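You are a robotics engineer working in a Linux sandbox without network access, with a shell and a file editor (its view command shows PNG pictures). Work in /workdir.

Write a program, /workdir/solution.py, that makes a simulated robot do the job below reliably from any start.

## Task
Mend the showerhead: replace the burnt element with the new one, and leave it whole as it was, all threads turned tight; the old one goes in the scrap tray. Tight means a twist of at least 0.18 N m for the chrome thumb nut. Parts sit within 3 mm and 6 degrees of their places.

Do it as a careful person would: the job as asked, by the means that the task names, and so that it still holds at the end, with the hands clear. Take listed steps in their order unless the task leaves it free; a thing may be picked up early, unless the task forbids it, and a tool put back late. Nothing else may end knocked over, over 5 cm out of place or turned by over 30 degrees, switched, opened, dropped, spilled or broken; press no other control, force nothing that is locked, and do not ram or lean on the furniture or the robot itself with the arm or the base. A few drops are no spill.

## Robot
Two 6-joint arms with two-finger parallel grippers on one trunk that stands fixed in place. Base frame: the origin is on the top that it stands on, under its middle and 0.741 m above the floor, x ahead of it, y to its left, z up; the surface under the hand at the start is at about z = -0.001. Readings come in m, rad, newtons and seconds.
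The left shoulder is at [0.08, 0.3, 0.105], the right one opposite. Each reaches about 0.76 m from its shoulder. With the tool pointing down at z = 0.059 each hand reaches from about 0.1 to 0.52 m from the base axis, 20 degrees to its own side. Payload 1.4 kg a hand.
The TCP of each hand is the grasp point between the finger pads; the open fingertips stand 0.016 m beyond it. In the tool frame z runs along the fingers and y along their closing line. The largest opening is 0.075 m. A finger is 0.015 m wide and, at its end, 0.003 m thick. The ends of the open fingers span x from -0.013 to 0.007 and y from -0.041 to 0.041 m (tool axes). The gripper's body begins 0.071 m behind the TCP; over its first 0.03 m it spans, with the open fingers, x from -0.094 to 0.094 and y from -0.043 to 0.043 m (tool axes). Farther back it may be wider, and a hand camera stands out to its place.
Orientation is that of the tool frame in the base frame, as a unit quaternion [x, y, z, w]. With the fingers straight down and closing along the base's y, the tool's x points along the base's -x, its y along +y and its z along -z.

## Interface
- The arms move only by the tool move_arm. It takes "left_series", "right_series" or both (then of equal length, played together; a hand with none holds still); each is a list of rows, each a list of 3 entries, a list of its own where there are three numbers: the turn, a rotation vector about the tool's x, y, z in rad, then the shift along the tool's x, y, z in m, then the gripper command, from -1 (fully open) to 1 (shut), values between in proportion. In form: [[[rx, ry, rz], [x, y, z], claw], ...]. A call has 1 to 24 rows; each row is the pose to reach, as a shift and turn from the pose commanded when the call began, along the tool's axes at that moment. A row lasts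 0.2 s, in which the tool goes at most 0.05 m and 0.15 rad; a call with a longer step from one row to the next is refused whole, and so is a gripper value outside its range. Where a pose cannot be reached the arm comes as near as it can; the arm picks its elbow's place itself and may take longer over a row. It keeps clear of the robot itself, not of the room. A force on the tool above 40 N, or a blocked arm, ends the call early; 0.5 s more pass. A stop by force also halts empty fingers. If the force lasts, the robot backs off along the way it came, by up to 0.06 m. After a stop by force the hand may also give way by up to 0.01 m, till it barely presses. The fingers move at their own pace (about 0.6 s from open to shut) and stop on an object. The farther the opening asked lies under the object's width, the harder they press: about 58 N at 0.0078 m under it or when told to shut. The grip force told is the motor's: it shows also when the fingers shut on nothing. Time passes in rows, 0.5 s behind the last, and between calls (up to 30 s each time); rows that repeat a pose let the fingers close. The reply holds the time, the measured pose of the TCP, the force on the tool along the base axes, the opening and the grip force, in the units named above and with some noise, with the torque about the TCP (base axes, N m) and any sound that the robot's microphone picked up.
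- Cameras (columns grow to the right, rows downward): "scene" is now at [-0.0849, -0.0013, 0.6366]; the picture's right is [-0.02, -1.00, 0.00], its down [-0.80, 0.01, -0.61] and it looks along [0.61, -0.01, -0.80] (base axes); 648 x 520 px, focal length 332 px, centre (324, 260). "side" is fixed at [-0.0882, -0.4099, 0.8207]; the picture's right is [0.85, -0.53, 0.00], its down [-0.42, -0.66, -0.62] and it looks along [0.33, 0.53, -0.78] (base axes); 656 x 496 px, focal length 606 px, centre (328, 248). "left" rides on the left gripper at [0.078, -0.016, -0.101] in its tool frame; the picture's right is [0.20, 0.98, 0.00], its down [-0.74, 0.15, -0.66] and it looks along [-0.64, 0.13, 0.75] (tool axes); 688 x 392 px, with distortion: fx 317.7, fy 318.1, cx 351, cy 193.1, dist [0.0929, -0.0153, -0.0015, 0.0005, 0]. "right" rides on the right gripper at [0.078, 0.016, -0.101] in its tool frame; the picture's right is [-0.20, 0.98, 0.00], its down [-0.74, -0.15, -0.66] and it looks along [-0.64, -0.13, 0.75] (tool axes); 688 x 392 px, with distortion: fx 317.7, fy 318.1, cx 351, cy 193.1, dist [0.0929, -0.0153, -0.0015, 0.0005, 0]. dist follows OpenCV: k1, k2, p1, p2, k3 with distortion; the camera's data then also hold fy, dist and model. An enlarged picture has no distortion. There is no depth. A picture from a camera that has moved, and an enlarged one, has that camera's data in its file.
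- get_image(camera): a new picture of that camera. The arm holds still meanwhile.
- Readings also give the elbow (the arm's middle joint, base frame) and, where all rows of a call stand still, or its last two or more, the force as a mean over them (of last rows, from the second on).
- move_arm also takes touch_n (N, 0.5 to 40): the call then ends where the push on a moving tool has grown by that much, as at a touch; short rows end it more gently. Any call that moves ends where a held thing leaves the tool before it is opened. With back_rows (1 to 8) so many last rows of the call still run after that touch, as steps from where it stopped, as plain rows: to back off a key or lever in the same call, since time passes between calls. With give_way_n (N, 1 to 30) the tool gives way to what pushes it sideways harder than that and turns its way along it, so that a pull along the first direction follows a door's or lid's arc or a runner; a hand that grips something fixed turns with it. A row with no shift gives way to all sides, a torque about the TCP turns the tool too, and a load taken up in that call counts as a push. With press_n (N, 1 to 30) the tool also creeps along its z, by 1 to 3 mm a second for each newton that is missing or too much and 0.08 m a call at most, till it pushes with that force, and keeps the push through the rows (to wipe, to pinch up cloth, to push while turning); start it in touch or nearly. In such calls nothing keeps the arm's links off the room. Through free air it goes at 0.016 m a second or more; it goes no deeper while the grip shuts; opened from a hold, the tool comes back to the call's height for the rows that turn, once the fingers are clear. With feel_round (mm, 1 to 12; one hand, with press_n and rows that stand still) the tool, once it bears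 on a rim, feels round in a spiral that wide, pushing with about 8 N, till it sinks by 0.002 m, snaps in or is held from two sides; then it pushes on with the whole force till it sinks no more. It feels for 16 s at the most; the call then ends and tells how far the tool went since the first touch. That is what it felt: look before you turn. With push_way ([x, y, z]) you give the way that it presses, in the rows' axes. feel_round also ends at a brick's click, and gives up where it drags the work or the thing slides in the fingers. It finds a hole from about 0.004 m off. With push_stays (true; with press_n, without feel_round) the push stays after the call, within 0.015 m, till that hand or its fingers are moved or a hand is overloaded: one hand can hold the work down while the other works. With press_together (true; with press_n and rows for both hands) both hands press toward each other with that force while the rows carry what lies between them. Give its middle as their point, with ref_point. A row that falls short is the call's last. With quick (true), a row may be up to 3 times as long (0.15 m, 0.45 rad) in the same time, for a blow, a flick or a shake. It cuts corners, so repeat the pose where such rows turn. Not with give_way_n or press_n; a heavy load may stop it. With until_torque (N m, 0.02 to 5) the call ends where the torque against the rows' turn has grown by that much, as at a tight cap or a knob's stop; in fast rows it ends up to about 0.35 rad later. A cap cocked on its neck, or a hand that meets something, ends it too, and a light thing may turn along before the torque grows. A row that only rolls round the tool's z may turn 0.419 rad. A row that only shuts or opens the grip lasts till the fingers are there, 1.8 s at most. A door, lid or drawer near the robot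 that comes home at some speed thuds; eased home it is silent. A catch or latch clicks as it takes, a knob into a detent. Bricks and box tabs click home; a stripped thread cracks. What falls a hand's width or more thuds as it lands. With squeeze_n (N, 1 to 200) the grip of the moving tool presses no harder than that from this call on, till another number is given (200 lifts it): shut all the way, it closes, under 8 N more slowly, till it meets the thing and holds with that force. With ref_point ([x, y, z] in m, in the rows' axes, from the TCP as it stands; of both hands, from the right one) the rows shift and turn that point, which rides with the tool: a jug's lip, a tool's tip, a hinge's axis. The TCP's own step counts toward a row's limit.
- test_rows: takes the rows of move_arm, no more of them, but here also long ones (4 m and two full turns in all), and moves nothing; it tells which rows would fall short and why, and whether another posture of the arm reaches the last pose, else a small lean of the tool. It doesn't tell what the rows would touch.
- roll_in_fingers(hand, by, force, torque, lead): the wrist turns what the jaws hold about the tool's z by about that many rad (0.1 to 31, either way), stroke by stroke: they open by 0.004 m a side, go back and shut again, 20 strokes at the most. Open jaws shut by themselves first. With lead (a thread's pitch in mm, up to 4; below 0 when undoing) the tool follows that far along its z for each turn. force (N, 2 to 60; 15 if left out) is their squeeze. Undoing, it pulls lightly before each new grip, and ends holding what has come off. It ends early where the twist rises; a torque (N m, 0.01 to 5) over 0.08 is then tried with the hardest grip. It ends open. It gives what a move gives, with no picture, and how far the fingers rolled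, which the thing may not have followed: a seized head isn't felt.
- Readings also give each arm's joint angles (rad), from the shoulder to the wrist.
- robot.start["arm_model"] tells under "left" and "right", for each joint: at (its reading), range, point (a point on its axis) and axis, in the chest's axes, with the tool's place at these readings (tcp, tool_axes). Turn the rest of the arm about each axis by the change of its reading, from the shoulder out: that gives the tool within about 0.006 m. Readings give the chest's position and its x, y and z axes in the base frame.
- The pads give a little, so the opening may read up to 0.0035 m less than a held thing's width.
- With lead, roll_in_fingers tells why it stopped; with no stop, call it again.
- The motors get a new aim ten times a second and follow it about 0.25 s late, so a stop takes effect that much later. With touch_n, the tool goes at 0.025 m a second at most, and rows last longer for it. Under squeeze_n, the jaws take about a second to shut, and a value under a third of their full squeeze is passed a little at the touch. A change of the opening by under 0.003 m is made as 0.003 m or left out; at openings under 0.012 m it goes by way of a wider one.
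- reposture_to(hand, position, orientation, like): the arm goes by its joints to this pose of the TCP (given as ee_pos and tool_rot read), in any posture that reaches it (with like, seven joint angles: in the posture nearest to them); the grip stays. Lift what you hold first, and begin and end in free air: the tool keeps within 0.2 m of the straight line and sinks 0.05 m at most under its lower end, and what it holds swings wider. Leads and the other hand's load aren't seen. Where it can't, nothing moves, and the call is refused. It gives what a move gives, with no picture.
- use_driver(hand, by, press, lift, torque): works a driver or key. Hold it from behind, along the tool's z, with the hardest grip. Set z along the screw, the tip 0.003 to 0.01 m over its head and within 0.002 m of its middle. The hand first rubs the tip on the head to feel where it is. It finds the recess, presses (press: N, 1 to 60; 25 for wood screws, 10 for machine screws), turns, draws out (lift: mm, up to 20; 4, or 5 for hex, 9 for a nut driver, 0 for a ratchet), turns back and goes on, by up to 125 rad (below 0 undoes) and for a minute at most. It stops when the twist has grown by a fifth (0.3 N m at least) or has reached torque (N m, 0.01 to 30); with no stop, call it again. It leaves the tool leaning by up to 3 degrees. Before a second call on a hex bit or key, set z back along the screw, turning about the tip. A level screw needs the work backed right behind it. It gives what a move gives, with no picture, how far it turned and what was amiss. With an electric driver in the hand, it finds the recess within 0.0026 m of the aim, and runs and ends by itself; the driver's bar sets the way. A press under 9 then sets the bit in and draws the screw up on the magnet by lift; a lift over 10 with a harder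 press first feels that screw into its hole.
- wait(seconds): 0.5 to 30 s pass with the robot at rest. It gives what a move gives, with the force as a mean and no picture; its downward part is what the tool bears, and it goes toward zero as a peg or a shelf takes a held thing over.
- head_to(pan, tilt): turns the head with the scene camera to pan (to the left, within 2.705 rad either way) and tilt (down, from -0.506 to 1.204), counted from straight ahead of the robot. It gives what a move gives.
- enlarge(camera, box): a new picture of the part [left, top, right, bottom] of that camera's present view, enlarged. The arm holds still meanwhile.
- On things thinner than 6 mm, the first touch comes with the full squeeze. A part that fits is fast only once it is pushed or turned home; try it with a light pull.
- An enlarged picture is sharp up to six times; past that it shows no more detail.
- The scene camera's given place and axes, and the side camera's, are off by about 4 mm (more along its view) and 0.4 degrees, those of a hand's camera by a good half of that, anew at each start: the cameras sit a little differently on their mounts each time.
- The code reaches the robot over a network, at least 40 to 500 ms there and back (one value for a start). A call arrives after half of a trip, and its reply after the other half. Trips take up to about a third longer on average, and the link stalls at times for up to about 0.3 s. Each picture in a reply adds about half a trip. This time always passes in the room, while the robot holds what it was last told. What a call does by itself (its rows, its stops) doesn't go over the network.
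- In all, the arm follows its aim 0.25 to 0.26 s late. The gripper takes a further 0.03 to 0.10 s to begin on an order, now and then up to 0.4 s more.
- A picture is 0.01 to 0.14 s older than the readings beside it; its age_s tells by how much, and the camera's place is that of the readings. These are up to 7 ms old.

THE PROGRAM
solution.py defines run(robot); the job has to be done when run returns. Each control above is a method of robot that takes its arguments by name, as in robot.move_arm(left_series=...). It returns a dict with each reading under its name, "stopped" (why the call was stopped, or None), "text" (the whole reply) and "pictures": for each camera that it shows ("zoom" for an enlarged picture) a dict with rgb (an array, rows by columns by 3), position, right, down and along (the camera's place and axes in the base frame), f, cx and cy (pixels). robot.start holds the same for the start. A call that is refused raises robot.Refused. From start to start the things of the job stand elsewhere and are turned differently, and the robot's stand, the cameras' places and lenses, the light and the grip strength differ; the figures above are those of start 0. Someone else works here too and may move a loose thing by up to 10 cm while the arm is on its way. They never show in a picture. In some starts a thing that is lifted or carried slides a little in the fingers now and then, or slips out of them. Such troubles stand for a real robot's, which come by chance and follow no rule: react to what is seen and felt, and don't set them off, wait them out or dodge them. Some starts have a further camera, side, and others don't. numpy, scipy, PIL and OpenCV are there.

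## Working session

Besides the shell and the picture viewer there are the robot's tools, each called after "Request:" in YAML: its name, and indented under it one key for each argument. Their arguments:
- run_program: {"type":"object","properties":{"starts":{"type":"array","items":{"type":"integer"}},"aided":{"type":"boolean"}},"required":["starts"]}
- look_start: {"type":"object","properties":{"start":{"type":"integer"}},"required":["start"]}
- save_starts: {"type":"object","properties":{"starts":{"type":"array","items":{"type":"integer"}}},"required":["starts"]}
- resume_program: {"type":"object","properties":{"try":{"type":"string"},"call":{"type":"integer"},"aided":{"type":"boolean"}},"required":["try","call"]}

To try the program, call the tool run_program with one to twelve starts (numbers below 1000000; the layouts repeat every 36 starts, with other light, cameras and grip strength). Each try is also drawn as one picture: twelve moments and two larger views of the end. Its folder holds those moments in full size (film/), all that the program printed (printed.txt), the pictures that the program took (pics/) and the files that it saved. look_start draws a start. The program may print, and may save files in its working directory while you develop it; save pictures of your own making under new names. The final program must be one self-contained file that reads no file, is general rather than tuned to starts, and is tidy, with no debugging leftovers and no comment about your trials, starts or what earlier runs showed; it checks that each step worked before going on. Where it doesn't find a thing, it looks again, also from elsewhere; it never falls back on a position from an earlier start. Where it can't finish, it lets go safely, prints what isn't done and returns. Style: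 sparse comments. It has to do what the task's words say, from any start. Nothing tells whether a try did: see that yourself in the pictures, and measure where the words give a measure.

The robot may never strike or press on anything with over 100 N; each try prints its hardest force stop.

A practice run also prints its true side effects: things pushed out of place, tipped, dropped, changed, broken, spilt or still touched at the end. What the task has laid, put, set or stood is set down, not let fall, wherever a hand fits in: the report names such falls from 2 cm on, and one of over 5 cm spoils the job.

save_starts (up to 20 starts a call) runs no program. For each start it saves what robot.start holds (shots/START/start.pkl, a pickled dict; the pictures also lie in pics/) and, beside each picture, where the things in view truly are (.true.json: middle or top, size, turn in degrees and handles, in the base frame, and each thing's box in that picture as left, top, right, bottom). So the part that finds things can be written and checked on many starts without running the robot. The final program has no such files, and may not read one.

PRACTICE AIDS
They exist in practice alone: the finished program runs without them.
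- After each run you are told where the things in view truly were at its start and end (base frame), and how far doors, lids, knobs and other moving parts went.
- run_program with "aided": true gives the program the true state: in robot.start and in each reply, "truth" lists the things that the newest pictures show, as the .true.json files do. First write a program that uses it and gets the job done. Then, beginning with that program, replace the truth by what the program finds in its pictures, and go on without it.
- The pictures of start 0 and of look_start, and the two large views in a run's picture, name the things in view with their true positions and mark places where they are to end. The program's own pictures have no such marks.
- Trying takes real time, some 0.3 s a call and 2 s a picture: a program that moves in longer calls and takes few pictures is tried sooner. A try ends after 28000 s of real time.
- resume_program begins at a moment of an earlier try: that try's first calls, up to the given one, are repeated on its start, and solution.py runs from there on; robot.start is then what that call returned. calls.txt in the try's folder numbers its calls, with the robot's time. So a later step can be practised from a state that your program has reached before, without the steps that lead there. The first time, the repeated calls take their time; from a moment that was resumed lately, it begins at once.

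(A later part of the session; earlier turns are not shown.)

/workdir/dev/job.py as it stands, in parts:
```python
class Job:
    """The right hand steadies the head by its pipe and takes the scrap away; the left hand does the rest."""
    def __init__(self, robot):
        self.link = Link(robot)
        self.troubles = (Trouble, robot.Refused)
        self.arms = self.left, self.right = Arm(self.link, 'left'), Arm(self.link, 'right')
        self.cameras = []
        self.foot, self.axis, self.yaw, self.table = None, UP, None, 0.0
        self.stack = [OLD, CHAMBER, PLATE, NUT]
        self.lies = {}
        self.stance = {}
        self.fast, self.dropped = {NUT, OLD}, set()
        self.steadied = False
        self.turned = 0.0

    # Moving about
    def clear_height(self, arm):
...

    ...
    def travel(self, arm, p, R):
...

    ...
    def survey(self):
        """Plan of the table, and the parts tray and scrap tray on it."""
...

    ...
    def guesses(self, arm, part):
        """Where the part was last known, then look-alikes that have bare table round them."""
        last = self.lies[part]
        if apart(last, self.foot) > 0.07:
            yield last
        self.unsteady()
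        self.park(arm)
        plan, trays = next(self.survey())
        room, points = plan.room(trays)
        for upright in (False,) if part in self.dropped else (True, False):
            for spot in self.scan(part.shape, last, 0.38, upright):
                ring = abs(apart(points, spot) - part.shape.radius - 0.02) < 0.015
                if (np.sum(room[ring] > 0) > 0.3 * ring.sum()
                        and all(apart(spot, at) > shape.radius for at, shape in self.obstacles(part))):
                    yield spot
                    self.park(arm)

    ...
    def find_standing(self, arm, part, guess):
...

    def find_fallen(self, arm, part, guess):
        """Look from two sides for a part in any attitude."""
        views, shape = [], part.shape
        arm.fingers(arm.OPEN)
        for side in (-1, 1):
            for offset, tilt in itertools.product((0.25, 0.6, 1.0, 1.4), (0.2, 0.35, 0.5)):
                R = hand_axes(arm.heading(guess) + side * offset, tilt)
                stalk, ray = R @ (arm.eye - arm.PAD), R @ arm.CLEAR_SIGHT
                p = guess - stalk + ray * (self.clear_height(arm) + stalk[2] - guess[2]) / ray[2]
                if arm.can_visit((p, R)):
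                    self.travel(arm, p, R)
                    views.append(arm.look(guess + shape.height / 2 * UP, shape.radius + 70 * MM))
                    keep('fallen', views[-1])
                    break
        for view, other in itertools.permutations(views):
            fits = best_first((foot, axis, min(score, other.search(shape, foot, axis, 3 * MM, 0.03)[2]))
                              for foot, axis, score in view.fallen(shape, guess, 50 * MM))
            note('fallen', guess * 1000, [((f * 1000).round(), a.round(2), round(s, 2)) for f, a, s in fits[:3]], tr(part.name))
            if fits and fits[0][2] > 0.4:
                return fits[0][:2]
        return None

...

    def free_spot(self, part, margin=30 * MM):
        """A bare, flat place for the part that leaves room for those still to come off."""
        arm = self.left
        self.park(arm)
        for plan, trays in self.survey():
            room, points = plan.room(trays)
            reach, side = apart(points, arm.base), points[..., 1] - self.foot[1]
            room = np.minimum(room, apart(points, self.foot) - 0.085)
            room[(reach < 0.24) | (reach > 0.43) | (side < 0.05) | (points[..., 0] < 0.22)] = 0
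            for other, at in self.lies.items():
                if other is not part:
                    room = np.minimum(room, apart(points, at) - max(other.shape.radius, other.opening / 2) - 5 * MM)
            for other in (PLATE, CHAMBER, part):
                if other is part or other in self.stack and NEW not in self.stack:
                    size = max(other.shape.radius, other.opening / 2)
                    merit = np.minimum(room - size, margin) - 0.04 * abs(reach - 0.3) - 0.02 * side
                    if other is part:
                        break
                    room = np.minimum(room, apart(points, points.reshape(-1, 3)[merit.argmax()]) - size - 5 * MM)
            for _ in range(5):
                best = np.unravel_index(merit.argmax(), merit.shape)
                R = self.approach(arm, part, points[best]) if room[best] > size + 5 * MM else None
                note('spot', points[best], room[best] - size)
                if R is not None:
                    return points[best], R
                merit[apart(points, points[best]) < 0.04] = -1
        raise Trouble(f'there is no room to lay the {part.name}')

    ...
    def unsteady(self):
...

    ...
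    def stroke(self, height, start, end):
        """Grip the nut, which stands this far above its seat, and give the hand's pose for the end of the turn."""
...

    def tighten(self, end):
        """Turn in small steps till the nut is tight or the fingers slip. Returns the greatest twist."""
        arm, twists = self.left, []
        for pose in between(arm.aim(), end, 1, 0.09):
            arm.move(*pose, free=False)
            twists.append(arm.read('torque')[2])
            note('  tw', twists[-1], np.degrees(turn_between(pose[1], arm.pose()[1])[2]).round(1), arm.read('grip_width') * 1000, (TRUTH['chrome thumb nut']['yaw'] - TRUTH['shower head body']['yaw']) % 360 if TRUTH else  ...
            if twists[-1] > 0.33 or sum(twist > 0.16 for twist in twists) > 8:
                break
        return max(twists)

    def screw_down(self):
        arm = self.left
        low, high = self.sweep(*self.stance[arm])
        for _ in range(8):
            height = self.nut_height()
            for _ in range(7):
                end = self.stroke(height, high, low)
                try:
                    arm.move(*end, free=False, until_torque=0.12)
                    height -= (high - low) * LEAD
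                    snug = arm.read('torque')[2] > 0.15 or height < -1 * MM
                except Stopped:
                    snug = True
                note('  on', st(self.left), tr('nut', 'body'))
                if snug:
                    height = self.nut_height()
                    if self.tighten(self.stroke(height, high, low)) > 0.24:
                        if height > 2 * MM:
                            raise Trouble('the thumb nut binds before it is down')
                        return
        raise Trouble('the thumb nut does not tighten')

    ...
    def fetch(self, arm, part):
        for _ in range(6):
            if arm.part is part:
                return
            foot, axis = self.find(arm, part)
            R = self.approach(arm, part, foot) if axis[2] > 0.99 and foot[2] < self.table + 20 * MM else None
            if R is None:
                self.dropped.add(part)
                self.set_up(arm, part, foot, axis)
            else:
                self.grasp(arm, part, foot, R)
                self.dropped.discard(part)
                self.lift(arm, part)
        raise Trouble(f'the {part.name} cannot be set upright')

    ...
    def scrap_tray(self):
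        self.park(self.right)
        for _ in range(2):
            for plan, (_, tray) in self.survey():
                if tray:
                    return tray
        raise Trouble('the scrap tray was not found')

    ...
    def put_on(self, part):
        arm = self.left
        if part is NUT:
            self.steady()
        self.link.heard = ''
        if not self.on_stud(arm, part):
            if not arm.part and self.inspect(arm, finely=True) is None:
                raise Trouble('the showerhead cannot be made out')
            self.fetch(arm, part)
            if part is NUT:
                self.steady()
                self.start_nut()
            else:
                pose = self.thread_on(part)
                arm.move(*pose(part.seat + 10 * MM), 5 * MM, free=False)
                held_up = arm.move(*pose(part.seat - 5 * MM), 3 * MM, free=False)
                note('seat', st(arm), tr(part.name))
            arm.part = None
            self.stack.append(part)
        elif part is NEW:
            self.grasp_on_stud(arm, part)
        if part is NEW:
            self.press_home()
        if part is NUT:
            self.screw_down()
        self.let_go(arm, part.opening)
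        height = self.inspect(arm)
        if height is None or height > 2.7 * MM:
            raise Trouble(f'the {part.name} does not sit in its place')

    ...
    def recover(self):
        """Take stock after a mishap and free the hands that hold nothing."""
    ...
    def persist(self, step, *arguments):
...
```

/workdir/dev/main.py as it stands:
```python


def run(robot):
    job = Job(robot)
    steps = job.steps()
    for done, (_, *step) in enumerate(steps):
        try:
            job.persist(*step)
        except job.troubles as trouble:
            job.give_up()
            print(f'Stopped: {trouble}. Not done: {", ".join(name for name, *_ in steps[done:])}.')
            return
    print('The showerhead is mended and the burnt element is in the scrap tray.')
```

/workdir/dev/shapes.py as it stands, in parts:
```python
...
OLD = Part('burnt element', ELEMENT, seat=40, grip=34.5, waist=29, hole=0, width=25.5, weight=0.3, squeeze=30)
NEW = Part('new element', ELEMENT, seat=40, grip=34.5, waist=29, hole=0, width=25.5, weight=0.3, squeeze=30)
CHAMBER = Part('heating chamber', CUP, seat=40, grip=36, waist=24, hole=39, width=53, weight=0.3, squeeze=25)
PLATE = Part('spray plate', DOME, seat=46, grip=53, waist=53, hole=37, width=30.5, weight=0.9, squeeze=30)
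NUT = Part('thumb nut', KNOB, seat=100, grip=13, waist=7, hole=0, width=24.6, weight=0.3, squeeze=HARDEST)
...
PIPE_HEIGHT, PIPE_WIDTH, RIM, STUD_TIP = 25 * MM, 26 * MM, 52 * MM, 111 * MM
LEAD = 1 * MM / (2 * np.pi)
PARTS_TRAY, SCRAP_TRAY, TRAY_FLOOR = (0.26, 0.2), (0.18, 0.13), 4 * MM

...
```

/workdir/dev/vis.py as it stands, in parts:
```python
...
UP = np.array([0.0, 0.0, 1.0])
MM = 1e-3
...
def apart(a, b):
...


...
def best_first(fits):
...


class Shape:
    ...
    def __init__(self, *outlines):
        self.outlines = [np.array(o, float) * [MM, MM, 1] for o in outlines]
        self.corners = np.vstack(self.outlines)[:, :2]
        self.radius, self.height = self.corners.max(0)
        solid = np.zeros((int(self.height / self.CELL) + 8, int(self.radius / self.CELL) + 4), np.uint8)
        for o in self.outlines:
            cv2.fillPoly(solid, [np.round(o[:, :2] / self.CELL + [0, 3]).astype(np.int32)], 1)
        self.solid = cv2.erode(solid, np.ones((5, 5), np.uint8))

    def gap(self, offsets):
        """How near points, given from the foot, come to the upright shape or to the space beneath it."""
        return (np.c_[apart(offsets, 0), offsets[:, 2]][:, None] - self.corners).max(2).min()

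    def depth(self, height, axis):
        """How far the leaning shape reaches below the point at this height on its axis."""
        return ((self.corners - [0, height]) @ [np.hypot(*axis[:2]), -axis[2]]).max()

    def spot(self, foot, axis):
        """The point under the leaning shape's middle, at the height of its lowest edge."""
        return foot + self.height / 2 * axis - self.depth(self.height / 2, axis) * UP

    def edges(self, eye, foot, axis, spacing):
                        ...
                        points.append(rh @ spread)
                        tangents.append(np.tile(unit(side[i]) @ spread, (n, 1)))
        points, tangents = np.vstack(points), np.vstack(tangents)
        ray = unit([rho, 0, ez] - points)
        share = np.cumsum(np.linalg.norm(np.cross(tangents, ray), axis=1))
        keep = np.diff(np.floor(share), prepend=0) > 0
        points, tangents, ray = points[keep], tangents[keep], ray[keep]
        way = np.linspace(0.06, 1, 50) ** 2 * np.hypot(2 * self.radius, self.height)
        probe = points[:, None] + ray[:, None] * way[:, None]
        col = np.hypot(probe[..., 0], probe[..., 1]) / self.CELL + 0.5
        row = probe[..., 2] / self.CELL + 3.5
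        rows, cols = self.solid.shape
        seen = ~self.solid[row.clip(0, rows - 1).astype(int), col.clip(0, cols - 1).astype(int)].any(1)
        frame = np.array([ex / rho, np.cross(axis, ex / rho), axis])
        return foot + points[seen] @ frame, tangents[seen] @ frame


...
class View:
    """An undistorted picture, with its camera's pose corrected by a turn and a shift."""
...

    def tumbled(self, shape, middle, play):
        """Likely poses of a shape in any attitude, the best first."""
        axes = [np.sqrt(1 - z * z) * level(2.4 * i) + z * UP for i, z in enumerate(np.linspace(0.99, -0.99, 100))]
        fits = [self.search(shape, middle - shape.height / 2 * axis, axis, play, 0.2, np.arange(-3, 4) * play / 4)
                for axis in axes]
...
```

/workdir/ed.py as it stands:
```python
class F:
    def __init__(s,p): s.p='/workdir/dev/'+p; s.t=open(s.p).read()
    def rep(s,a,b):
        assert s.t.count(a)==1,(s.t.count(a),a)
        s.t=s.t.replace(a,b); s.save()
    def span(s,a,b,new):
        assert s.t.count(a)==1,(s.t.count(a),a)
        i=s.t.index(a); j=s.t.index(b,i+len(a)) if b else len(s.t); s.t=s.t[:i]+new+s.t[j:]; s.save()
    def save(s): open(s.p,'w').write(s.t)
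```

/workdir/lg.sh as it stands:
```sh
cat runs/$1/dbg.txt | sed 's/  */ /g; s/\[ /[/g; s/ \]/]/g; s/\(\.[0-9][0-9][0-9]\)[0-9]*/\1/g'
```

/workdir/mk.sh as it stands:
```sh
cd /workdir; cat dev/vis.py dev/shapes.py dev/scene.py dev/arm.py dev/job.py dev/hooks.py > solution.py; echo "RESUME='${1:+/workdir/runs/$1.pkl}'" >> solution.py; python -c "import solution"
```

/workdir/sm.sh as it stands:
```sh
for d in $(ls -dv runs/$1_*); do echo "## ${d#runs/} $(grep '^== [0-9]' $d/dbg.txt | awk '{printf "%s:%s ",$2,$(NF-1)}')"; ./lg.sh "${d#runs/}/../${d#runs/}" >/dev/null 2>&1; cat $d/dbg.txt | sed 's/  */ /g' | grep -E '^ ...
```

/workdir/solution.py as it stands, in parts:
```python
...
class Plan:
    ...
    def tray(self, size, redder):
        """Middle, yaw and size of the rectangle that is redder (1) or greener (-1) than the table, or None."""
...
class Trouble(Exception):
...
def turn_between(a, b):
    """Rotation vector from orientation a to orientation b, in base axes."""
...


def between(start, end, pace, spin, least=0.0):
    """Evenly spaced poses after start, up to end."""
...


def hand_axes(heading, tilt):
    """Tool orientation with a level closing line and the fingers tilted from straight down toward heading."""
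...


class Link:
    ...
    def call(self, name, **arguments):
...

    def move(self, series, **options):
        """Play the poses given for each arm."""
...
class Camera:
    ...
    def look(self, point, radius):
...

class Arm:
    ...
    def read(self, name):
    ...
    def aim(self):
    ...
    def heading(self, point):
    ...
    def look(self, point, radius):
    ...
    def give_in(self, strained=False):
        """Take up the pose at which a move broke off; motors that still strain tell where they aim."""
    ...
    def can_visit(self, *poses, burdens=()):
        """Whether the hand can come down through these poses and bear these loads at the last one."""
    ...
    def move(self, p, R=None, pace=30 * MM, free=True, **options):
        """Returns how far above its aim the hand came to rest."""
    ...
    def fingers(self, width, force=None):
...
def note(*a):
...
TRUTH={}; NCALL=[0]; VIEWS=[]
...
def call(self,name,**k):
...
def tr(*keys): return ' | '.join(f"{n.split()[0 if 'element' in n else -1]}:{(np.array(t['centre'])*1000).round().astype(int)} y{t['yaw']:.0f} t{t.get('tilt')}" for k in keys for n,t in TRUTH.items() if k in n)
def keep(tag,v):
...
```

Request:
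run_program:
  starts: [3,13,15,17,12,2,8,36,37,42,43,45]
  aided: true

```text
start 3: the program ran to its end; ended at 1613 s after 848 calls; force stops 0; side effects: none; picture: runs/043_start3/film.png
truly, at the start (base frame, m): shower head body middle [0.21, 0.023, 0.055], turned -69.0 degrees; pale blue spray plate middle [0.199, 0.049, 0.073], turned -69.0 degrees; new element middle [0.233, 0.213, 0.022], turned -177.0 degrees; chrome thumb nut middle [0.199, 0.049, 0.109], turned -69.0 degrees; scrap tray inside top [0.319, -0.184, 0.004], turned -72.0 degrees; shower parts tray middle [0.3, 0.245, 0.006], turned -85.0 degrees; scrap tray middle [0.319, -0.184, 0.006], turned -72.0 degrees; shower head leaflet middle [0.559, 0.066, 0.133], turned -85.0 degrees
truly, at the end (base frame, m): shower head body middle [0.211, 0.024, 0.055], turned -80.0 degrees; pale blue spray plate middle [0.206, 0.052, 0.073], turned -74.0 degrees; new element middle [0.206, 0.051, 0.058], turned -168.0 degrees; chrome thumb nut middle [0.206, 0.051, 0.109], turned -78.0 degrees; burnt element middle [0.311, -0.189, 0.022], turned -135.0 degrees; scrap tray inside top [0.319, -0.184, 0.004], turned -72.0 degrees; shower parts tray middle [0.3, 0.245, 0.006], turned -85.0 degrees; scrap tray middle [0.319, -0.184, 0.006], turned -72.0 degrees

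start 13: the program ran to its end; ended at 1523 s after 881 calls; force stops 0; side effects: none; picture: runs/043_start13/film.png
truly, at the start (base frame, m): shower head body middle [0.305, 0.09, 0.047], turned -71.0 degrees; pale blue spray plate middle [0.296, 0.117, 0.064], turned -71.0 degrees; new element middle [0.247, 0.39, 0.013], turned 99.0 degrees; chrome thumb nut middle [0.296, 0.117, 0.1], turned -71.0 degrees; scrap tray inside top [0.288, -0.125, -0.005], turned -100.0 degrees; shower parts tray middle [0.311, 0.375, -0.002], turned -89.0 degrees; scrap tray middle [0.288, -0.125, -0.002], turned -100.0 degrees; shower head leaflet middle [0.542, 0.046, 0.124], turned -87.0 degrees
truly, at the end (base frame, m): shower head body middle [0.316, 0.093, 0.047], turned -73.0 degrees; pale blue spray plate middle [0.308, 0.12, 0.064], turned -75.0 degrees; new element middle [0.308, 0.119, 0.05], turned 68.0 degrees; chrome thumb nut middle [0.308, 0.119, 0.1], turned 15.0 degrees; burnt element middle [0.251, -0.131, 0.013], turned -119.0 degrees; scrap tray inside top [0.288, -0.125, -0.005], turned -100.0 degrees; shower parts tray middle [0.311, 0.375, -0.002], turned -89.0 degrees; scrap tray middle [0.288, -0.125, -0.002], turned -100.0 degrees

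start 15: the program ran to its end; ended at 1590 s after 1007 calls; force stops 0; side effects: none; picture: runs/043_start15/film.png
truly, at the start (base frame, m): shower head body middle [0.282, -0.104, 0.052], turned -78.0 degrees; pale blue spray plate middle [0.276, -0.077, 0.07], turned -78.0 degrees; new element middle [0.274, 0.163, 0.019], turned 116.0 degrees; chrome thumb nut middle [0.276, -0.077, 0.106], turned -78.0 degrees; scrap tray inside top [0.343, -0.356, 0.001], turned -112.0 degrees; scrap tray middle [0.343, -0.356, 0.003], turned -112.0 degrees; shower parts tray middle [0.273, 0.173, 0.003], turned -91.0 degrees; shower head leaflet middle [0.597, -0.117, 0.13], turned -78.0 degrees
truly, at the end (base frame, m): shower head body middle [0.276, -0.104, 0.052], turned -86.0 degrees; pale blue spray plate middle [0.274, -0.076, 0.07], turned -102.0 degrees; chrome thumb nut middle [0.274, -0.076, 0.106], turned -39.0 degrees; burnt element middle [0.341, -0.359, 0.019], turned -153.0 degrees; scrap tray inside top [0.343, -0.356, 0.001], turned -112.0 degrees; scrap tray middle [0.343, -0.356, 0.003], turned -112.0 degrees; shower parts tray middle [0.273, 0.173, 0.003], turned -91.0 degrees

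start 17: the program ran to its end; ended at 1843 s after 1055 calls; force stops 0; side effects: none; picture: runs/043_start17/film.png
truly, at the start (base frame, m): shower head body middle [0.19, 0.109, 0.055], turned -117.0 degrees; pale blue spray plate middle [0.202, 0.134, 0.072], turned -117.0 degrees; new element middle [0.235, 0.349, 0.021], turned -21.0 degrees; chrome thumb nut middle [0.202, 0.134, 0.108], turned -117.0 degrees; scrap tray inside top [0.241, -0.115, 0.003], turned -53.0 degrees; shower parts tray middle [0.256, 0.376, 0.006], turned -90.0 degrees; scrap tray middle [0.241, -0.115, 0.006], turned -53.0 degrees; shower head leaflet middle [0.527, 0.027, 0.132], turned -103.0 degrees
truly, at the end (base frame, m): shower head body middle [0.2, 0.111, 0.055], turned -112.0 degrees; pale blue spray plate middle [0.211, 0.138, 0.072], turned -117.0 degrees; new element middle [0.211, 0.137, 0.057], turned -93.0 degrees; chrome thumb nut middle [0.211, 0.137, 0.108], turned -135.0 degrees; burnt element middle [0.256, -0.113, 0.021], turned -119.0 degrees; scrap tray inside top [0.241, -0.115, 0.003], turned -53.0 degrees; shower parts tray middle [0.257, 0.376, 0.006], turned -90.0 degrees; scrap tray middle [0.241, -0.115, 0.006], turned -53.0 degrees

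start 12: the program ran to its end; ended at 1317 s after 846 calls; force stops 0; side effects: none; picture: runs/043_start12/film.png
truly, at the start (base frame, m): shower head body middle [0.335, 0.043, 0.05], turned -82.0 degrees; pale blue spray plate middle [0.331, 0.071, 0.067], turned -82.0 degrees; new element middle [0.241, 0.265, 0.016], turned 89.0 degrees; chrome thumb nut middle [0.331, 0.071, 0.103], turned -82.0 degrees; scrap tray inside top [0.276, -0.207, -0.002], turned -97.0 degrees; shower parts tray middle [0.28, 0.27, 0.001], turned -93.0 degrees; scrap tray middle [0.276, -0.207, 0.001], turned -97.0 degrees; shower head leaflet middle [0.587, 0.156, 0.127], turned -90.0 degrees
truly, at the end (base frame, m): shower head body middle [0.342, 0.049, 0.05], turned -82.0 degrees; pale blue spray plate middle [0.338, 0.077, 0.067], turned -105.0 degrees; new element middle [0.338, 0.076, 0.052], turned 73.0 degrees; chrome thumb nut middle [0.338, 0.076, 0.103], turned -7.0 degrees; burnt element middle [0.284, -0.206, 0.016], turned -136.0 degrees; scrap tray inside top [0.276, -0.207, -0.002], turned -97.0 degrees; shower parts tray middle [0.28, 0.27, 0.001], turned -93.0 degrees; scrap tray middle [0.276, -0.207, 0.001], turned -97.0 degrees

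start 2: the program ran to its end; ended at 1451 s after 891 calls; force stops 0; side effects: none; picture: runs/043_start2/film.png
truly, at the start (base frame, m): shower head body middle [0.286, -0.009, 0.053], turned -176.0 degrees; pale blue spray plate middle [0.314, -0.007, 0.071], turned -176.0 degrees; new element middle [0.266, 0.202, 0.02], turned -54.0 degrees; chrome thumb nut middle [0.314, -0.007, 0.107], turned -176.0 degrees; scrap tray inside top [0.251, -0.176, 0.002], turned -109.0 degrees; shower parts tray middle [0.331, 0.185, 0.004], turned -98.0 degrees; scrap tray middle [0.251, -0.176, 0.004], turned -109.0 degrees; shower head leaflet middle [0.558, -0.019, 0.13], turned -95.0 degrees
truly, at the end (base frame, m): shower head body middle [0.3, -0.007, 0.053], turned -176.0 degrees; pale blue spray plate middle [0.327, -0.006, 0.071], turned -177.0 degrees; new element middle [0.328, -0.006, 0.056], turned -113.0 degrees; chrome thumb nut middle [0.328, -0.006, 0.107], turned -97.0 degrees; burnt element middle [0.28, -0.168, 0.02], turned -128.0 degrees; scrap tray inside top [0.251, -0.176, 0.002], turned -109.0 degrees; scrap tray middle [0.251, -0.176, 0.004], turned -109.0 degrees; shower parts tray middle [0.331, 0.185, 0.004], turned -98.0 degrees

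start 8: the program ran to its end; ended at 1520 s after 839 calls; force stops 0; side effects: none; picture: runs/043_start8/film.png
truly, at the start (base frame, m): shower head body middle [0.309, -0.024, 0.047], turned -39.0 degrees; pale blue spray plate middle [0.287, -0.006, 0.064], turned -39.0 degrees; new element middle [0.262, 0.218, 0.013], turned -125.0 degrees; chrome thumb nut middle [0.287, -0.006, 0.1], turned -39.0 degrees; scrap tray inside top [0.314, -0.246, -0.005], turned -107.0 degrees; scrap tray middle [0.314, -0.246, -0.002], turned -107.0 degrees; shower parts tray middle [0.271, 0.276, -0.002], turned -87.0 degrees; shower head leaflet middle [0.576, 0.118, 0.124], turned -81.0 degrees
truly, at the end (base frame, m): shower head body middle [0.325, -0.022, 0.047], turned -43.0 degrees; pale blue spray plate middle [0.305, -0.004, 0.064], turned -41.0 degrees; new element middle [0.305, -0.003, 0.049], turned -62.0 degrees; chrome thumb nut middle [0.305, -0.003, 0.1], turned -53.0 degrees; burnt element middle [0.354, -0.276, 0.013], turned -152.0 degrees; scrap tray inside top [0.314, -0.246, -0.005], turned -107.0 degrees; shower parts tray middle [0.271, 0.276, -0.002], turned -87.0 degrees; scrap tray middle [0.314, -0.246, -0.002], turned -107.0 degrees

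start 36: the program ran to its end; ended at 1852 s after 896 calls; force stops 0; side effects: none; picture: runs/043_start36/film.png
truly, at the start (base frame, m): shower head body middle [0.362, 0.005, 0.055], turned -84.0 degrees; pale blue spray plate middle [0.359, 0.033, 0.072], turned -84.0 degrees; new element middle [0.283, 0.291, 0.021], turned -150.0 degrees; chrome thumb nut middle [0.359, 0.033, 0.108], turned -84.0 degrees; scrap tray inside top [0.274, -0.229, 0.003], turned -88.0 degrees; shower parts tray middle [0.307, 0.287, 0.006], turned -122.0 degrees; scrap tray middle [0.274, -0.229, 0.006], turned -88.0 degrees; shower head leaflet middle [0.569, 0.057, 0.132], turned -98.0 degrees
truly, at the end (base frame, m): shower head body middle [0.371, 0.007, 0.055], turned -85.0 degrees; pale blue spray plate middle [0.368, 0.035, 0.072], turned -96.0 degrees; new element middle [0.369, 0.035, 0.058], turned -146.0 degrees; chrome thumb nut middle [0.369, 0.035, 0.108], turned -11.0 degrees; burnt element middle [0.275, -0.231, 0.021], turned -99.0 degrees; scrap tray inside top [0.274, -0.229, 0.003], turned -88.0 degrees; shower parts tray middle [0.307, 0.287, 0.006], turned -122.0 degrees; scrap tray middle [0.274, -0.229, 0.006], turned -88.0 degrees

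start 37: the program ran to its end; ended at 1414 s after 850 calls; force stops 0; side effects: none; picture: runs/043_start37/film.png
truly, at the start (base frame, m): shower head body middle [0.197, -0.061, 0.048], turned -123.0 degrees; pale blue spray plate middle [0.213, -0.037, 0.066], turned -123.0 degrees; new element middle [0.291, 0.117, 0.015], turned -90.0 degrees; chrome thumb nut middle [0.213, -0.037, 0.102], turned -123.0 degrees; scrap tray inside top [0.246, -0.276, -0.003], turned -108.0 degrees; scrap tray middle [0.246, -0.276, -0.001], turned -108.0 degrees; shower parts tray middle [0.272, 0.187, -0.001], turned -94.0 degrees; shower head leaflet middle [0.557, 0.03, 0.125], turned -82.0 degrees
truly, at the end (base frame, m): shower head body middle [0.203, -0.054, 0.048], turned -128.0 degrees; pale blue spray plate middle [0.22, -0.032, 0.066], turned -133.0 degrees; new element middle [0.22, -0.032, 0.051], turned -96.0 degrees; chrome thumb nut middle [0.22, -0.032, 0.102], turned -138.0 degrees; burnt element middle [0.28, -0.287, 0.015], turned -155.0 degrees; scrap tray inside top [0.246, -0.276, -0.003], turned -108.0 degrees; scrap tray middle [0.246, -0.276, -0.001], turned -108.0 degrees; shower parts tray middle [0.272, 0.187, -0.001], turned -94.0 degrees

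start 42: the program ran to its end; ended at 1364 s after 850 calls; force stops 0; side effects: none; picture: runs/043_start42/film.png
truly, at the start (base frame, m): shower head body middle [0.273, -0.012, 0.052], turned -106.0 degrees; pale blue spray plate middle [0.281, 0.015, 0.07], turned -106.0 degrees; new element middle [0.281, 0.213, 0.019], turned 70.0 degrees; chrome thumb nut middle [0.281, 0.015, 0.105], turned -106.0 degrees; scrap tray inside top [0.312, -0.269, 0.001], turned -58.0 degrees; scrap tray middle [0.312, -0.269, 0.003], turned -58.0 degrees; shower parts tray middle [0.302, 0.242, 0.003], turned -107.0 degrees; shower head leaflet middle [0.582, 0.006, 0.129], turned -86.0 degrees
truly, at the end (base frame, m): shower head body middle [0.274, -0.009, 0.052], turned -110.0 degrees; pale blue spray plate middle [0.284, 0.016, 0.07], turned -120.0 degrees; new element middle [0.284, 0.017, 0.055], turned 61.0 degrees; chrome thumb nut middle [0.284, 0.017, 0.106], turned -29.0 degrees; burnt element middle [0.306, -0.27, 0.019], turned -152.0 degrees; scrap tray inside top [0.312, -0.269, 0.001], turned -58.0 degrees; shower parts tray middle [0.302, 0.242, 0.003], turned -107.0 degrees; scrap tray middle [0.312, -0.269, 0.003], turned -58.0 degrees

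start 43: the program ran to its end; ended at 1411 s after 860 calls; force stops 0; side effects: none; picture: runs/043_start43/film.png
truly, at the start (base frame, m): shower head body middle [0.362, -0.043, 0.052], turned -112.0 degrees; pale blue spray plate middle [0.372, -0.017, 0.069], turned -112.0 degrees; new element middle [0.251, 0.174, 0.018], turned 136.0 degrees; chrome thumb nut middle [0.372, -0.017, 0.105], turned -112.0 degrees; scrap tray inside top [0.233, -0.258, 0.0], turned -99.0 degrees; shower parts tray middle [0.285, 0.215, 0.003], turned -89.0 degrees; scrap tray middle [0.233, -0.258, 0.003], turned -99.0 degrees; shower head leaflet middle [0.575, 0.043, 0.129], turned -92.0 degrees
truly, at the end (base frame, m): shower head body middle [0.37, -0.041, 0.052], turned -106.0 degrees; pale blue spray plate middle [0.378, -0.015, 0.069], turned -108.0 degrees; new element middle [0.378, -0.015, 0.055], turned 133.0 degrees; chrome thumb nut middle [0.378, -0.015, 0.105], turned -126.0 degrees; burnt element middle [0.252, -0.277, 0.018], turned 175.0 degrees; scrap tray inside top [0.233, -0.258, 0.0], turned -99.0 degrees; scrap tray middle [0.233, -0.258, 0.003], turned -99.0 degrees; shower parts tray middle [0.285, 0.215, 0.003], turned -89.0 degrees

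start 45: the program ran to its end; ended at 1502 s after 807 calls; force stops 0; side effects: none; picture: runs/043_start45/film.png
truly, at the start (base frame, m): shower head body middle [0.245, -0.011, 0.048], turned -102.0 degrees; pale blue spray plate middle [0.251, 0.016, 0.066], turned -102.0 degrees; new element middle [0.239, 0.282, 0.015], turned 56.0 degrees; chrome thumb nut middle [0.251, 0.016, 0.101], turned -102.0 degrees; scrap tray inside top [0.238, -0.226, -0.003], turned -114.0 degrees; shower parts tray middle [0.302, 0.234, -0.001], turned -103.0 degrees; scrap tray middle [0.238, -0.226, -0.001], turned -114.0 degrees; shower head leaflet middle [0.575, 0.053, 0.125], turned -88.0 degrees
truly, at the end (base frame, m): shower head body middle [0.252, -0.008, 0.048], turned -99.0 degrees; pale blue spray plate middle [0.257, 0.02, 0.066], turned -98.0 degrees; new element middle [0.256, 0.019, 0.051], turned 14.0 degrees; chrome thumb nut middle [0.256, 0.019, 0.102], turned -21.0 degrees; burnt element middle [0.271, -0.222, 0.015], turned -138.0 degrees; scrap tray inside top [0.238, -0.226, -0.003], turned -114.0 degrees; scrap tray middle [0.238, -0.226, -0.001], turned -114.0 degrees; shower parts tray middle [0.302, 0.234, -0.001], turned -103.0 degrees
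```

```bash
cd /workdir; cp -r dev dev_old5; ./sm.sh 043 150
```

```text
## 043_start2 0:0 1:67 2:69 3:117 4:305 5:344 6:376 7:478 8:542 9:590 10:637 11:858 
stance [-176. -112. 0. -22. 20. -108. 1. 49. 17.]
MOVED 109 shower head body [0.286, -0.009, 0.053] [0.308, -0.032, 0.053] 0
STOP 834 stopped in row 17 (left hand): the torque grew by the amount asked [0.3291, 0.0022, 0.1186] [0.2946, -0.0869, 0.0314]
MOVED 882 shower head body [0.316, -0.03, 0.053] [0.3, -0.007, 0.053] 0
== DONE 891
## 043_start3 0:0 1:69 2:71 3:96 4:281 5:322 6:354 7:455 8:515 9:552 10:594 11:813 
stance [-69. -85. 0. 5. 20. -81. 28. 69. 17.]
STOP 790 stopped in row 16 (left hand): the torque grew by the amount asked [0.194, 0.0296, 0.1324] [0.2013, -0.0471, 0.0279]
== DONE 848
## 043_start8 0:0 1:69 2:71 3:98 4:281 5:320 6:352 7:450 8:518 9:556 10:594 11:807 
stance [-38. -85. 0. 5. 20. -81. 28. 54. 17.]
MOVED 90 shower head body [0.309, -0.024, 0.047] [0.291, -0.034, 0.047] 0
STOP 782 stopped in row 18 (left hand): the torque grew by the amount asked [0.2957, -0.0081, 0.116] [0.3025, -0.0934, 0.0296]
MOVED 831 shower head body [0.303, -0.032, 0.047] [0.325, -0.022, 0.047] 0
== DONE 839
## 043_start12 0:0 1:68 2:70 3:77 4:269 5:310 6:342 7:462 8:520 9:562 10:602 11:832 
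stance [-82. -85. 0. 5. 20. -81. 28. 54. 17.]
MOVED 417 burnt element [0.335, 0.072, 0.08] [0.336, 0.074, 0.054] 0
STOP 417 stopped in row 6 (right hand): the held thing left the tool [0.2016, 0.5305, 0.1879] [0.332, 0.0797, 0.1727]
TROUBLE 417 scrap_element Stopped('stopped in row 6 (right hand): the held thing left the tool'
STOP 808 stopped in row 18 (left hand): the torque grew by the amount asked [0.3397, 0.0765, 0.1168] [0.3503, -0.006, 0.034]
== DONE 846
## 043_start13 0:0 1:74 2:76 3:102 4:295 5:335 6:368 7:487 8:549 9:593 10:629 11:846 
stance [-71. -85. 0. 5. 20. -81. 28. 61. 23.]
MOVED 446 burnt element [0.301, 0.116, 0.075] [0.302, 0.117, 0.051] 0
STOP 446 stopped in row 6 (right hand): the held thing left the tool [0.2064, 0.537, 0.1927] [0.2934, 0.1202, 0.1693]
TROUBLE 446 scrap_element Stopped('stopped in row 6 (right hand): the held thing left the tool'
STOP 827 stopped in row 17 (left hand): the torque grew by the amount asked [0.3047, 0.1152, 0.1151] [0.3009, 0.0316, 0.0343]
== DONE 881
## 043_start15 0:0 1:70 2:72 3:103 4:313 5:363 6:397 7:494 8:556 9:616 10:657 11:969 
stance [-78. -89. 0. 1. 34. -85. 12. 46. 17.]
MOVED 566 grey heating chamber [0.485, 0.202, 0.018] [0.441, 0.262, 0.018] 0
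STOP 945 stopped in row 6 (left hand): the torque grew by the amount asked [0.2711, -0.0751, 0.1203] [0.2676, -0.1679, 0.0279]
== DONE 1007
## 043_start17 0:0 1:63 2:65 3:101 4:381 5:421 6:454 7:555 8:615 9:653 10:695 11:1018 
stance [-117. -99. 0. -9. 20. -54. 14. 72. 17.]
STOP 996 stopped in row 8 (left hand): the torque grew by the amount asked [0.2086, 0.1359, 0.1216] [0.1903, 0.0665, 0.0492]
== DONE 1055
## 043_start36 0:0 1:67 2:69 3:76 4:269 5:312 6:365 7:459 8:522 9:565 10:637 11:882 
stance [-84. -84. 0. 6. 20. -80. 29. 48. 17.]
STOP 327 stopped in row 5 (left hand): the held thing left the tool [0.3594, 0.031, 0.1089] [0.2108, -0.5309, 0.1918]
TROUBLE 327 take_off Stopped('stopped in row 5 (left hand): the held thing left the tool'
MOVED 586 pale blue spray plate [0.368, 0.482, 0.026] [0.317, 0.484, 0.026] 0
STOP 586 stopped in row 16 (left hand): the held thing left the tool [0.3647, 0.4819, 0.1885] [0.2084, -0.531, 0.1915]
HEARD 586 thud
TROUBLE 586 put_on Stopped('stopped in row 16 (left hand): the held thing left the tool'
STOP 851 stopped in row 3 (left hand): the torque grew by the amount asked [0.3661, 0.0317, 0.1215] [0.3736, -0.0519, 0.0339]
== DONE 896
## 043_start37 0:0 1:69 2:71 3:113 4:305 5:347 6:379 7:468 8:529 9:567 10:607 11:815 
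stance [-123. -85. 9. -3. 25. -89. 20. 60. 17.]
MOVED 105 shower head body [0.197, -0.06, 0.049] [0.219, -0.064, 0.048] 0
MOVED 577 pale blue spray plate [0.354, 0.375, 0.02] [0.39, 0.421, 0.02] 0
STOP 795 stopped in row 17 (left hand): the torque grew by the amount asked [0.2238, -0.0309, 0.1153] [0.22, -0.1247, 0.0277]
== DONE 850
## 043_start42 0:0 1:69 2:71 3:78 4:267 5:308 6:342 7:434 8:515 9:563 10:605 11:837 
stance [-105. -105. 0. -15. 20. -101. 8. 55. 17.]
MOVED 445 new element [0.281, 0.213, 0.019] [0.372, 0.245, 0.019] 0
STOP 806 stopped in row 3 (left hand): the torque grew by the amount asked [0.2814, 0.0197, 0.1161] [0.2564, -0.0817, 0.0159]
== DONE 850
## 043_start43 0:0 1:67 2:69 3:76 4:269 5:313 6:345 7:448 8:530 9:571 10:619 11:847 
stance [-111. -111. 0. -21. 25. -107. 2. 41. 17.]
MOVED 459 new element [0.251, 0.174, 0.018] [0.199, 0.191, 0.018] 0
STOP 824 stopped in row 18 (left hand): the torque grew by the amount asked [0.3818, -0.0049, 0.114] [0.3475, -0.0961, 0.0355]
== DONE 860
## 043_start45 0:0 1:69 2:71 3:78 4:267 5:305 6:335 7:430 8:489 9:530 10:569 11:794 
stance [-101. -101. 0. -11. 20. -97. 12. 59. 17.]
STOP 770 stopped in row 17 (left hand): the torque grew by the amount asked [0.2561, 0.0271, 0.1136] [0.2439, -0.0647, 0.0294]
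== DONE 807
```

```bash
cd /workdir && for d in $(ls -dv runs/043_*); do echo "${d#runs/043_} $(grep '^  tw' $d/dbg.txt | tail -9 | awk '{printf "%s/%.0f/%.1f ",$2,$5,$4}') | $(grep '^inspect' $d/dbg.txt | tail -1 | sed 's/.*thumb nut//; s/nut:.*\]//')"; done; for s in 17 42; do ./lg.sh 043_start$s | grep '^pipe'; done
```

```text
start2 0.08/92/24.5 0.14/88/24.5 0.25/86/24.5 0.26/84/24.5 0.31/82/24.5 0.47/80/24.5  |  0.0 0.44  y-33 t0
start3 0.11/8/24.5 0.25/6/24.2 0.3/4/24.5 0.37/1/24.5  |  -0.1 0.4  y-93 t0
start8 0.16/359/24.5 0.26/355/24.5 0.21/353/24.5 0.2/353/24.1 0.32/352/24.5 0.4/349/24.5  |  0.1 0.58  y-98 t0
start12 0.1/85/24.4 0.19/81/24.4 0.1/81/24.4 0.2/80/24.4 0.3/78/24.4 0.37/75/24.4  |  -0.0 0.42  y-7 t0
start13 0.21/92/24.5 0.35/89/24.5  |  0.1 0.47  y1 t0
start15 0.09/55/24.8 0.16/50/24.8 0.41/47/24.8  |  0.3 0.5  y-49 t0
start17 0.06/342/24.6 0.08/341/24.4 0.34/338/24.4  |  -0.1 0.54  y-116 t0
start36 0.2/82/24.5 0.25/79/24.5 0.27/76/24.5 0.32/75/24.2 0.27/75/24.5 0.19/75/24.5 0.43/75/24.5  |  0.3 0.47  y-11 t0
start37 0.17/354/24.6 0.24/350/24.6 0.38/350/24.4  |  0.0 0.55  y-100 t0
start42 0.17/89/24.4 0.31/86/24.6 0.19/85/24.6 0.21/85/24.4 0.3/85/24.6 0.33/82/24.6 0.35/82/24.8  |  0.1 0.61  y-29 t0
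start43 0.12/351/24.5 0.16/347/24.5 0.22/344/24.5 0.35/341/24.5  |  0.3 0.53  y-126 t0
start45 0.1/88/24.5 0.14/86/24.3 0.18/85/24.3 0.29/83/24.3 0.27/80/24.5 0.35/78/24.6  |  -0.2 0.57  y-21 t0
pipe #113 miss=[2.2 -1.6 -0.1] F=[1.1 -0.7 -0.6] Tz=0.0 w=56.0
pipe #115 miss=[-1.3 0.2 -0.2] F=[0.4 -1.1 0.7] Tz=0.05 w=25.3 body:[201 107 55] y-97 t0
pipe #467 miss=[1.3 -0.3 1.8] F=[0.1 1.2 0.] Tz=0.02 w=56.1
pipe #468 miss=[0.5 -0.1 1.8] F=[-0.2 0.5 -0.3] Tz=0.05 w=25.3 body:[203 108 55] y-95 t0
pipe #708 miss=[1.3 -2.5 -0.9] F=[0.7 -0.3 -0.4] Tz=0.05 w=56.0
pipe #714 miss=[-1.1 -0.7 -0.8] F=[0.3 -1.2 1.] Tz=0.03 w=25.3 body:[205 111 55] y-93 t0
pipe #89 miss=[0.2 0.9 1.6] F=[0. 0.6 0.1] Tz=0.05 w=56.1
pipe #90 miss=[0.4 0.6 1.5] F=[-0.8 0.7 -0.2] Tz=0.08 w=25.2 body:[273 -12 52] y-107 t0
pipe #354 miss=[-0.4 1. 1.8] F=[1.1 0.5 0.3] Tz=-0.01 w=56.3
pipe #355 miss=[0.8 0.3 1.6] F=[-0.1 0.9 0.2] Tz=0.09 w=25.2 body:[273 -11 52] y-108 t0
pipe #617 miss=[-0.5 0.4 -0.2] F=[-0.4 -0.8 -0.9] Tz=0.03 w=56.5
pipe #618 miss=[0.1 0. -0.2] F=[-1.3 0.2 -0.6] Tz=0.02 w=25.2 body:[274 -9 52] y-110 t0
```

```bash
cd /workdir && cat > tmp/e.py <<'EOF'
from ed import F
f=F('vis.py')
f.span('        self.solid = cv2.erode(','    def depth(self','''        self.solid = cv2.erode(solid, np.ones((5, 5), np.uint8))
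        beneath = np.maximum.accumulate(np.pad(solid, (0, 100))[::-1])[::-1]
        self.clearance = cv2.distanceTransform(1 - beneath, cv2.DIST_C, 3) * self.CELL

    def lookup(self, grid, offsets):
        row = (offsets[..., 2] / self.CELL + 3.5).clip(0, grid.shape[0] - 1)
        column = (np.hypot(offsets[..., 0], offsets[..., 1]) / self.CELL + 0.5).clip(0, grid.shape[1] - 1)
        return grid[row.astype(int), column.astype(int)]

    def gap(self, offsets):
        """How near points, given from the foot, come to the upright shape or to the space beneath it."""
        return self.lookup(self.clearance, offsets).min()

''')
f.span('        probe = points[:, None]','        frame = np.array','''        seen = ~self.lookup(self.solid, points[:, None] + ray[:, None] * way[:, None]).any(1)
''')
f.rep('''    def tumbled(self, shape, middle, play):
        """Likely poses of a shape in any attitude, the best first."""
''','''    def tumbled(self, shape, spot, play):
        """Likely poses of a shape that leans on something near spot, the best first."""
        middle = spot + shape.height / 2 * UP
''')
f=F('job.py')
f.rep("self.troubles = (Trouble, robot.Refused)","self.troubles = (Trouble, robot.Refused, ValueError)")
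f.rep('''        if apart(last, self.foot) > 0.07:
            yield last
        self.unsteady()
''','''        if apart(last, self.foot) > 0.07:
            yield last
        self.unsteady()
        if apart(last, self.foot) < 0.12:
            yield self.foot + RIM * UP
''')
f.span('    def find_fallen(self','    def free_spot','''    def look_round(self, arm, shape, spot):
        """Views of a spot from two sides."""
        height = max(self.clear_height(arm) - spot[2], 0.11)
        arm.fingers(arm.OPEN)
        for side in (-1, 1):
            for offset, tilt in itertools.product((0.25, 0.6, 1.0, 1.4), (0.2, 0.35, 0.5)):
                R = hand_axes(arm.heading(spot) + side * offset, tilt)
                stalk, ray = R @ (arm.eye - arm.PAD), R @ arm.CLEAR_SIGHT
                p = spot - stalk + ray * (height + stalk[2]) / ray[2]
                if arm.can_visit((p, R)):
                    self.travel(arm, p, R)
                    yield arm.look(spot + shape.height / 2 * UP, shape.radius + 70 * MM)
                    break

    def find_fallen(self, arm, part, guess):
        """The foot and axis of a part in any attitude on which two views agree, or None."""
        shape = part.shape
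        others = [at for other, at in self.lies.items() if other is not part]
        views = list(self.look_round(arm, shape, guess))
        searches = [(View.fallen, 0.42), (View.tumbled, 0.45)][int(guess[2] > self.table + 20 * MM):]
        keep('fallen', views[0]), keep('fallen', views[-1])
        for search, least in searches:
            fits = best_first((foot, axis, min(score, second.search(shape, foot, axis, 3 * MM, 0.03)[2]))
                              for first, second in itertools.permutations(views)
                              for foot, axis, score in search(first, shape, guess, 50 * MM)
                              if all(apart(shape.spot(foot, axis), at) > 12 * MM for at in others))
            note('fallen', guess * 1000, [((f * 1000).round(), a.round(2), round(s, 2)) for f, a, s in fits[:1]], [round(f[2], 2) for f in fits[:8]], tr(part.name))
            if fits and fits[0][2] > least:
                return fits[0][:2]
        return None

    def stands(self, foot, axis):
        return axis[2] > 0.99 and foot[2] < self.table + 20 * MM

    def find(self, arm, part):
        """Look closely at a loose part. Returns its foot and axis."""
        for guess in self.guesses(arm, part):
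            found = part not in self.dropped and self.stands(guess, UP) and self.find_standing(arm, part, guess)
            if not found:
                found = self.find_fallen(arm, part, guess)
                if found and self.stands(*found):
                    found = self.find_standing(arm, part, found[0]) or found
            if found:
                self.lies[part] = part.shape.spot(*found)
                return found
        raise Trouble(f'the {part.name} was not found')

''')
f.rep("if axis[2] > 0.99 and foot[2] < self.table + 20 * MM else None","if self.stands(foot, axis) else None")
f.span('    def tighten(self, end):','    def screw_down','''    def tighten(self, end):
        """Turn in small steps till the nut is tight or the fingers slip. Returns the greatest lasting twist."""
        arm, readings, twists = self.left, [0.0, 0.0], []
        for pose in between(arm.aim(), end, 1, 0.08):
            arm.move(*pose, free=False)
            readings.append(arm.read('torque')[2])
            twists.append(np.mean(readings[-3:]))
            note('  tw', readings[-1], np.degrees(turn_between(pose[1], arm.pose()[1])[2]).round(1), arm.read('grip_width') * 1000, (TRUTH['chrome thumb nut']['yaw'] - TRUTH['shower head body']['yaw']) % 360 if TRUTH else '')
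            if twists[-1] > 0.3 or sum(twist > 0.16 for twist in twists) > 8:
                break
        return max(twists)

''')
f.rep('''                    if self.tighten(self.stroke(height, high, low)) > 0.24:
''','''                    self.twist = self.tighten(self.stroke(height, high, low))
                    if self.twist > 1.25 * TIGHT:
''')
f.rep("        self.turned = 0.0\n","        self.turned, self.twist = 0.0, 0.0\n")
f.rep("                held_up = arm.move(*pose(part.seat - 5 * MM), 3 * MM, free=False)","                arm.move(*pose(part.seat - 5 * MM), 3 * MM, free=False)")
f.rep("for plan, (_, tray) in self.survey():","for _, (_, tray) in self.survey():")
F('shapes.py').rep("LEAD = 1 * MM / (2 * np.pi)\n","LEAD, TIGHT = 1 * MM / (2 * np.pi), 0.18\n")
F('main.py').rep("print('The showerhead is mended and the burnt element is in the scrap tray.')","print(f'The showerhead is mended; its thumb nut was tightened with {job.twist:.2f} N m.')")
EOF
PYTHONPATH=. python tmp/e.py
cat > dev/x3.py <<'EOF'

def slip(self,arm,part,off):
    note('=== DROP',part.name,off)
    self.travel(arm,np.r_[self.foot[:2]+off,self.clear_height(arm)],hand_axes(*self.stance[arm])); arm.fingers(.075); self.link.call('wait',seconds=1); arm.fingers(0)
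    note('dropped',NCALL[0],tr(part.name)); self.recover()
def probe(self):
    L,R=self.arms; self.fast,self.dropped={OLD},set(); L.part=CHAMBER; self.stack.remove(CHAMBER); L.width=0; L.give_in(); NCALL[0]=338
    self.recover(); self.persist(self.take_off,CHAMBER)
    self.persist(self.take_up,R,OLD); slip(self,R,OLD,[.009,-.007]); _p(self,self.scrap_element)
    for part,off in ((NEW,[-.012,.01]),(CHAMBER,[.02,.02]),(PLATE,[.02,.035])):
        self.persist(self.fetch,L,part); slip(self,L,part,off); self.persist(self.put_on,part)
    self.persist(self.fetch,L,NUT); slip(self,L,NUT,[0,.025]); self.persist(self.take_off,NUT)
Job.steps=lambda self:[0]*5+[('probe',lambda:probe(self)),('end',lambda:0)]
_p=Job.persist
Job.persist=lambda s,f,*a: f() if not a else _p(s,f,*a)
EOF
./mk.sh 034_start13/c5 && cat dev/x3.py >> solution.py && python -c "import solution"
```

```text
(no output)
```

Request:
resume_program:
  try: "034_start13"
  call: 338
  aided: true

```text
start 13: the program ran to its end; ended at 1276 s after 367 calls; force stops 0; side effects: sh burnt was dropped, not set down; picture: runs/044_start13/film.png
truly, at the start (base frame, m): shower head body middle [0.305, 0.09, 0.047], turned -71.0 degrees; pale blue spray plate middle [0.296, 0.117, 0.064], turned -71.0 degrees; new element middle [0.247, 0.39, 0.013], turned 99.0 degrees; chrome thumb nut middle [0.296, 0.117, 0.1], turned -71.0 degrees; scrap tray inside top [0.288, -0.125, -0.005], turned -100.0 degrees; shower parts tray middle [0.311, 0.375, -0.002], turned -89.0 degrees; scrap tray middle [0.288, -0.125, -0.002], turned -100.0 degrees; shower head leaflet middle [0.542, 0.046, 0.124], turned -87.0 degrees
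truly, at the end (base frame, m): shower head body middle [0.305, 0.088, 0.047], turned -86.0 degrees; grey heating chamber middle [0.359, 0.545, 0.012], turned 23.0 degrees; pale blue spray plate middle [0.355, 0.365, 0.022], turned -77.0 degrees; new element middle [0.247, 0.391, 0.013], turned 99.0 degrees; chrome thumb nut middle [0.499, 0.332, 0.0], turned -103.0 degrees; burnt element middle [0.339, 0.102, 0.054], turned -114.0 degrees; scrap tray inside top [0.288, -0.125, -0.005], turned -100.0 degrees; shower parts tray middle [0.311, 0.375, -0.002], turned -89.0 degrees; scrap tray middle [0.288, -0.125, -0.002], turned -100.0 degrees
```

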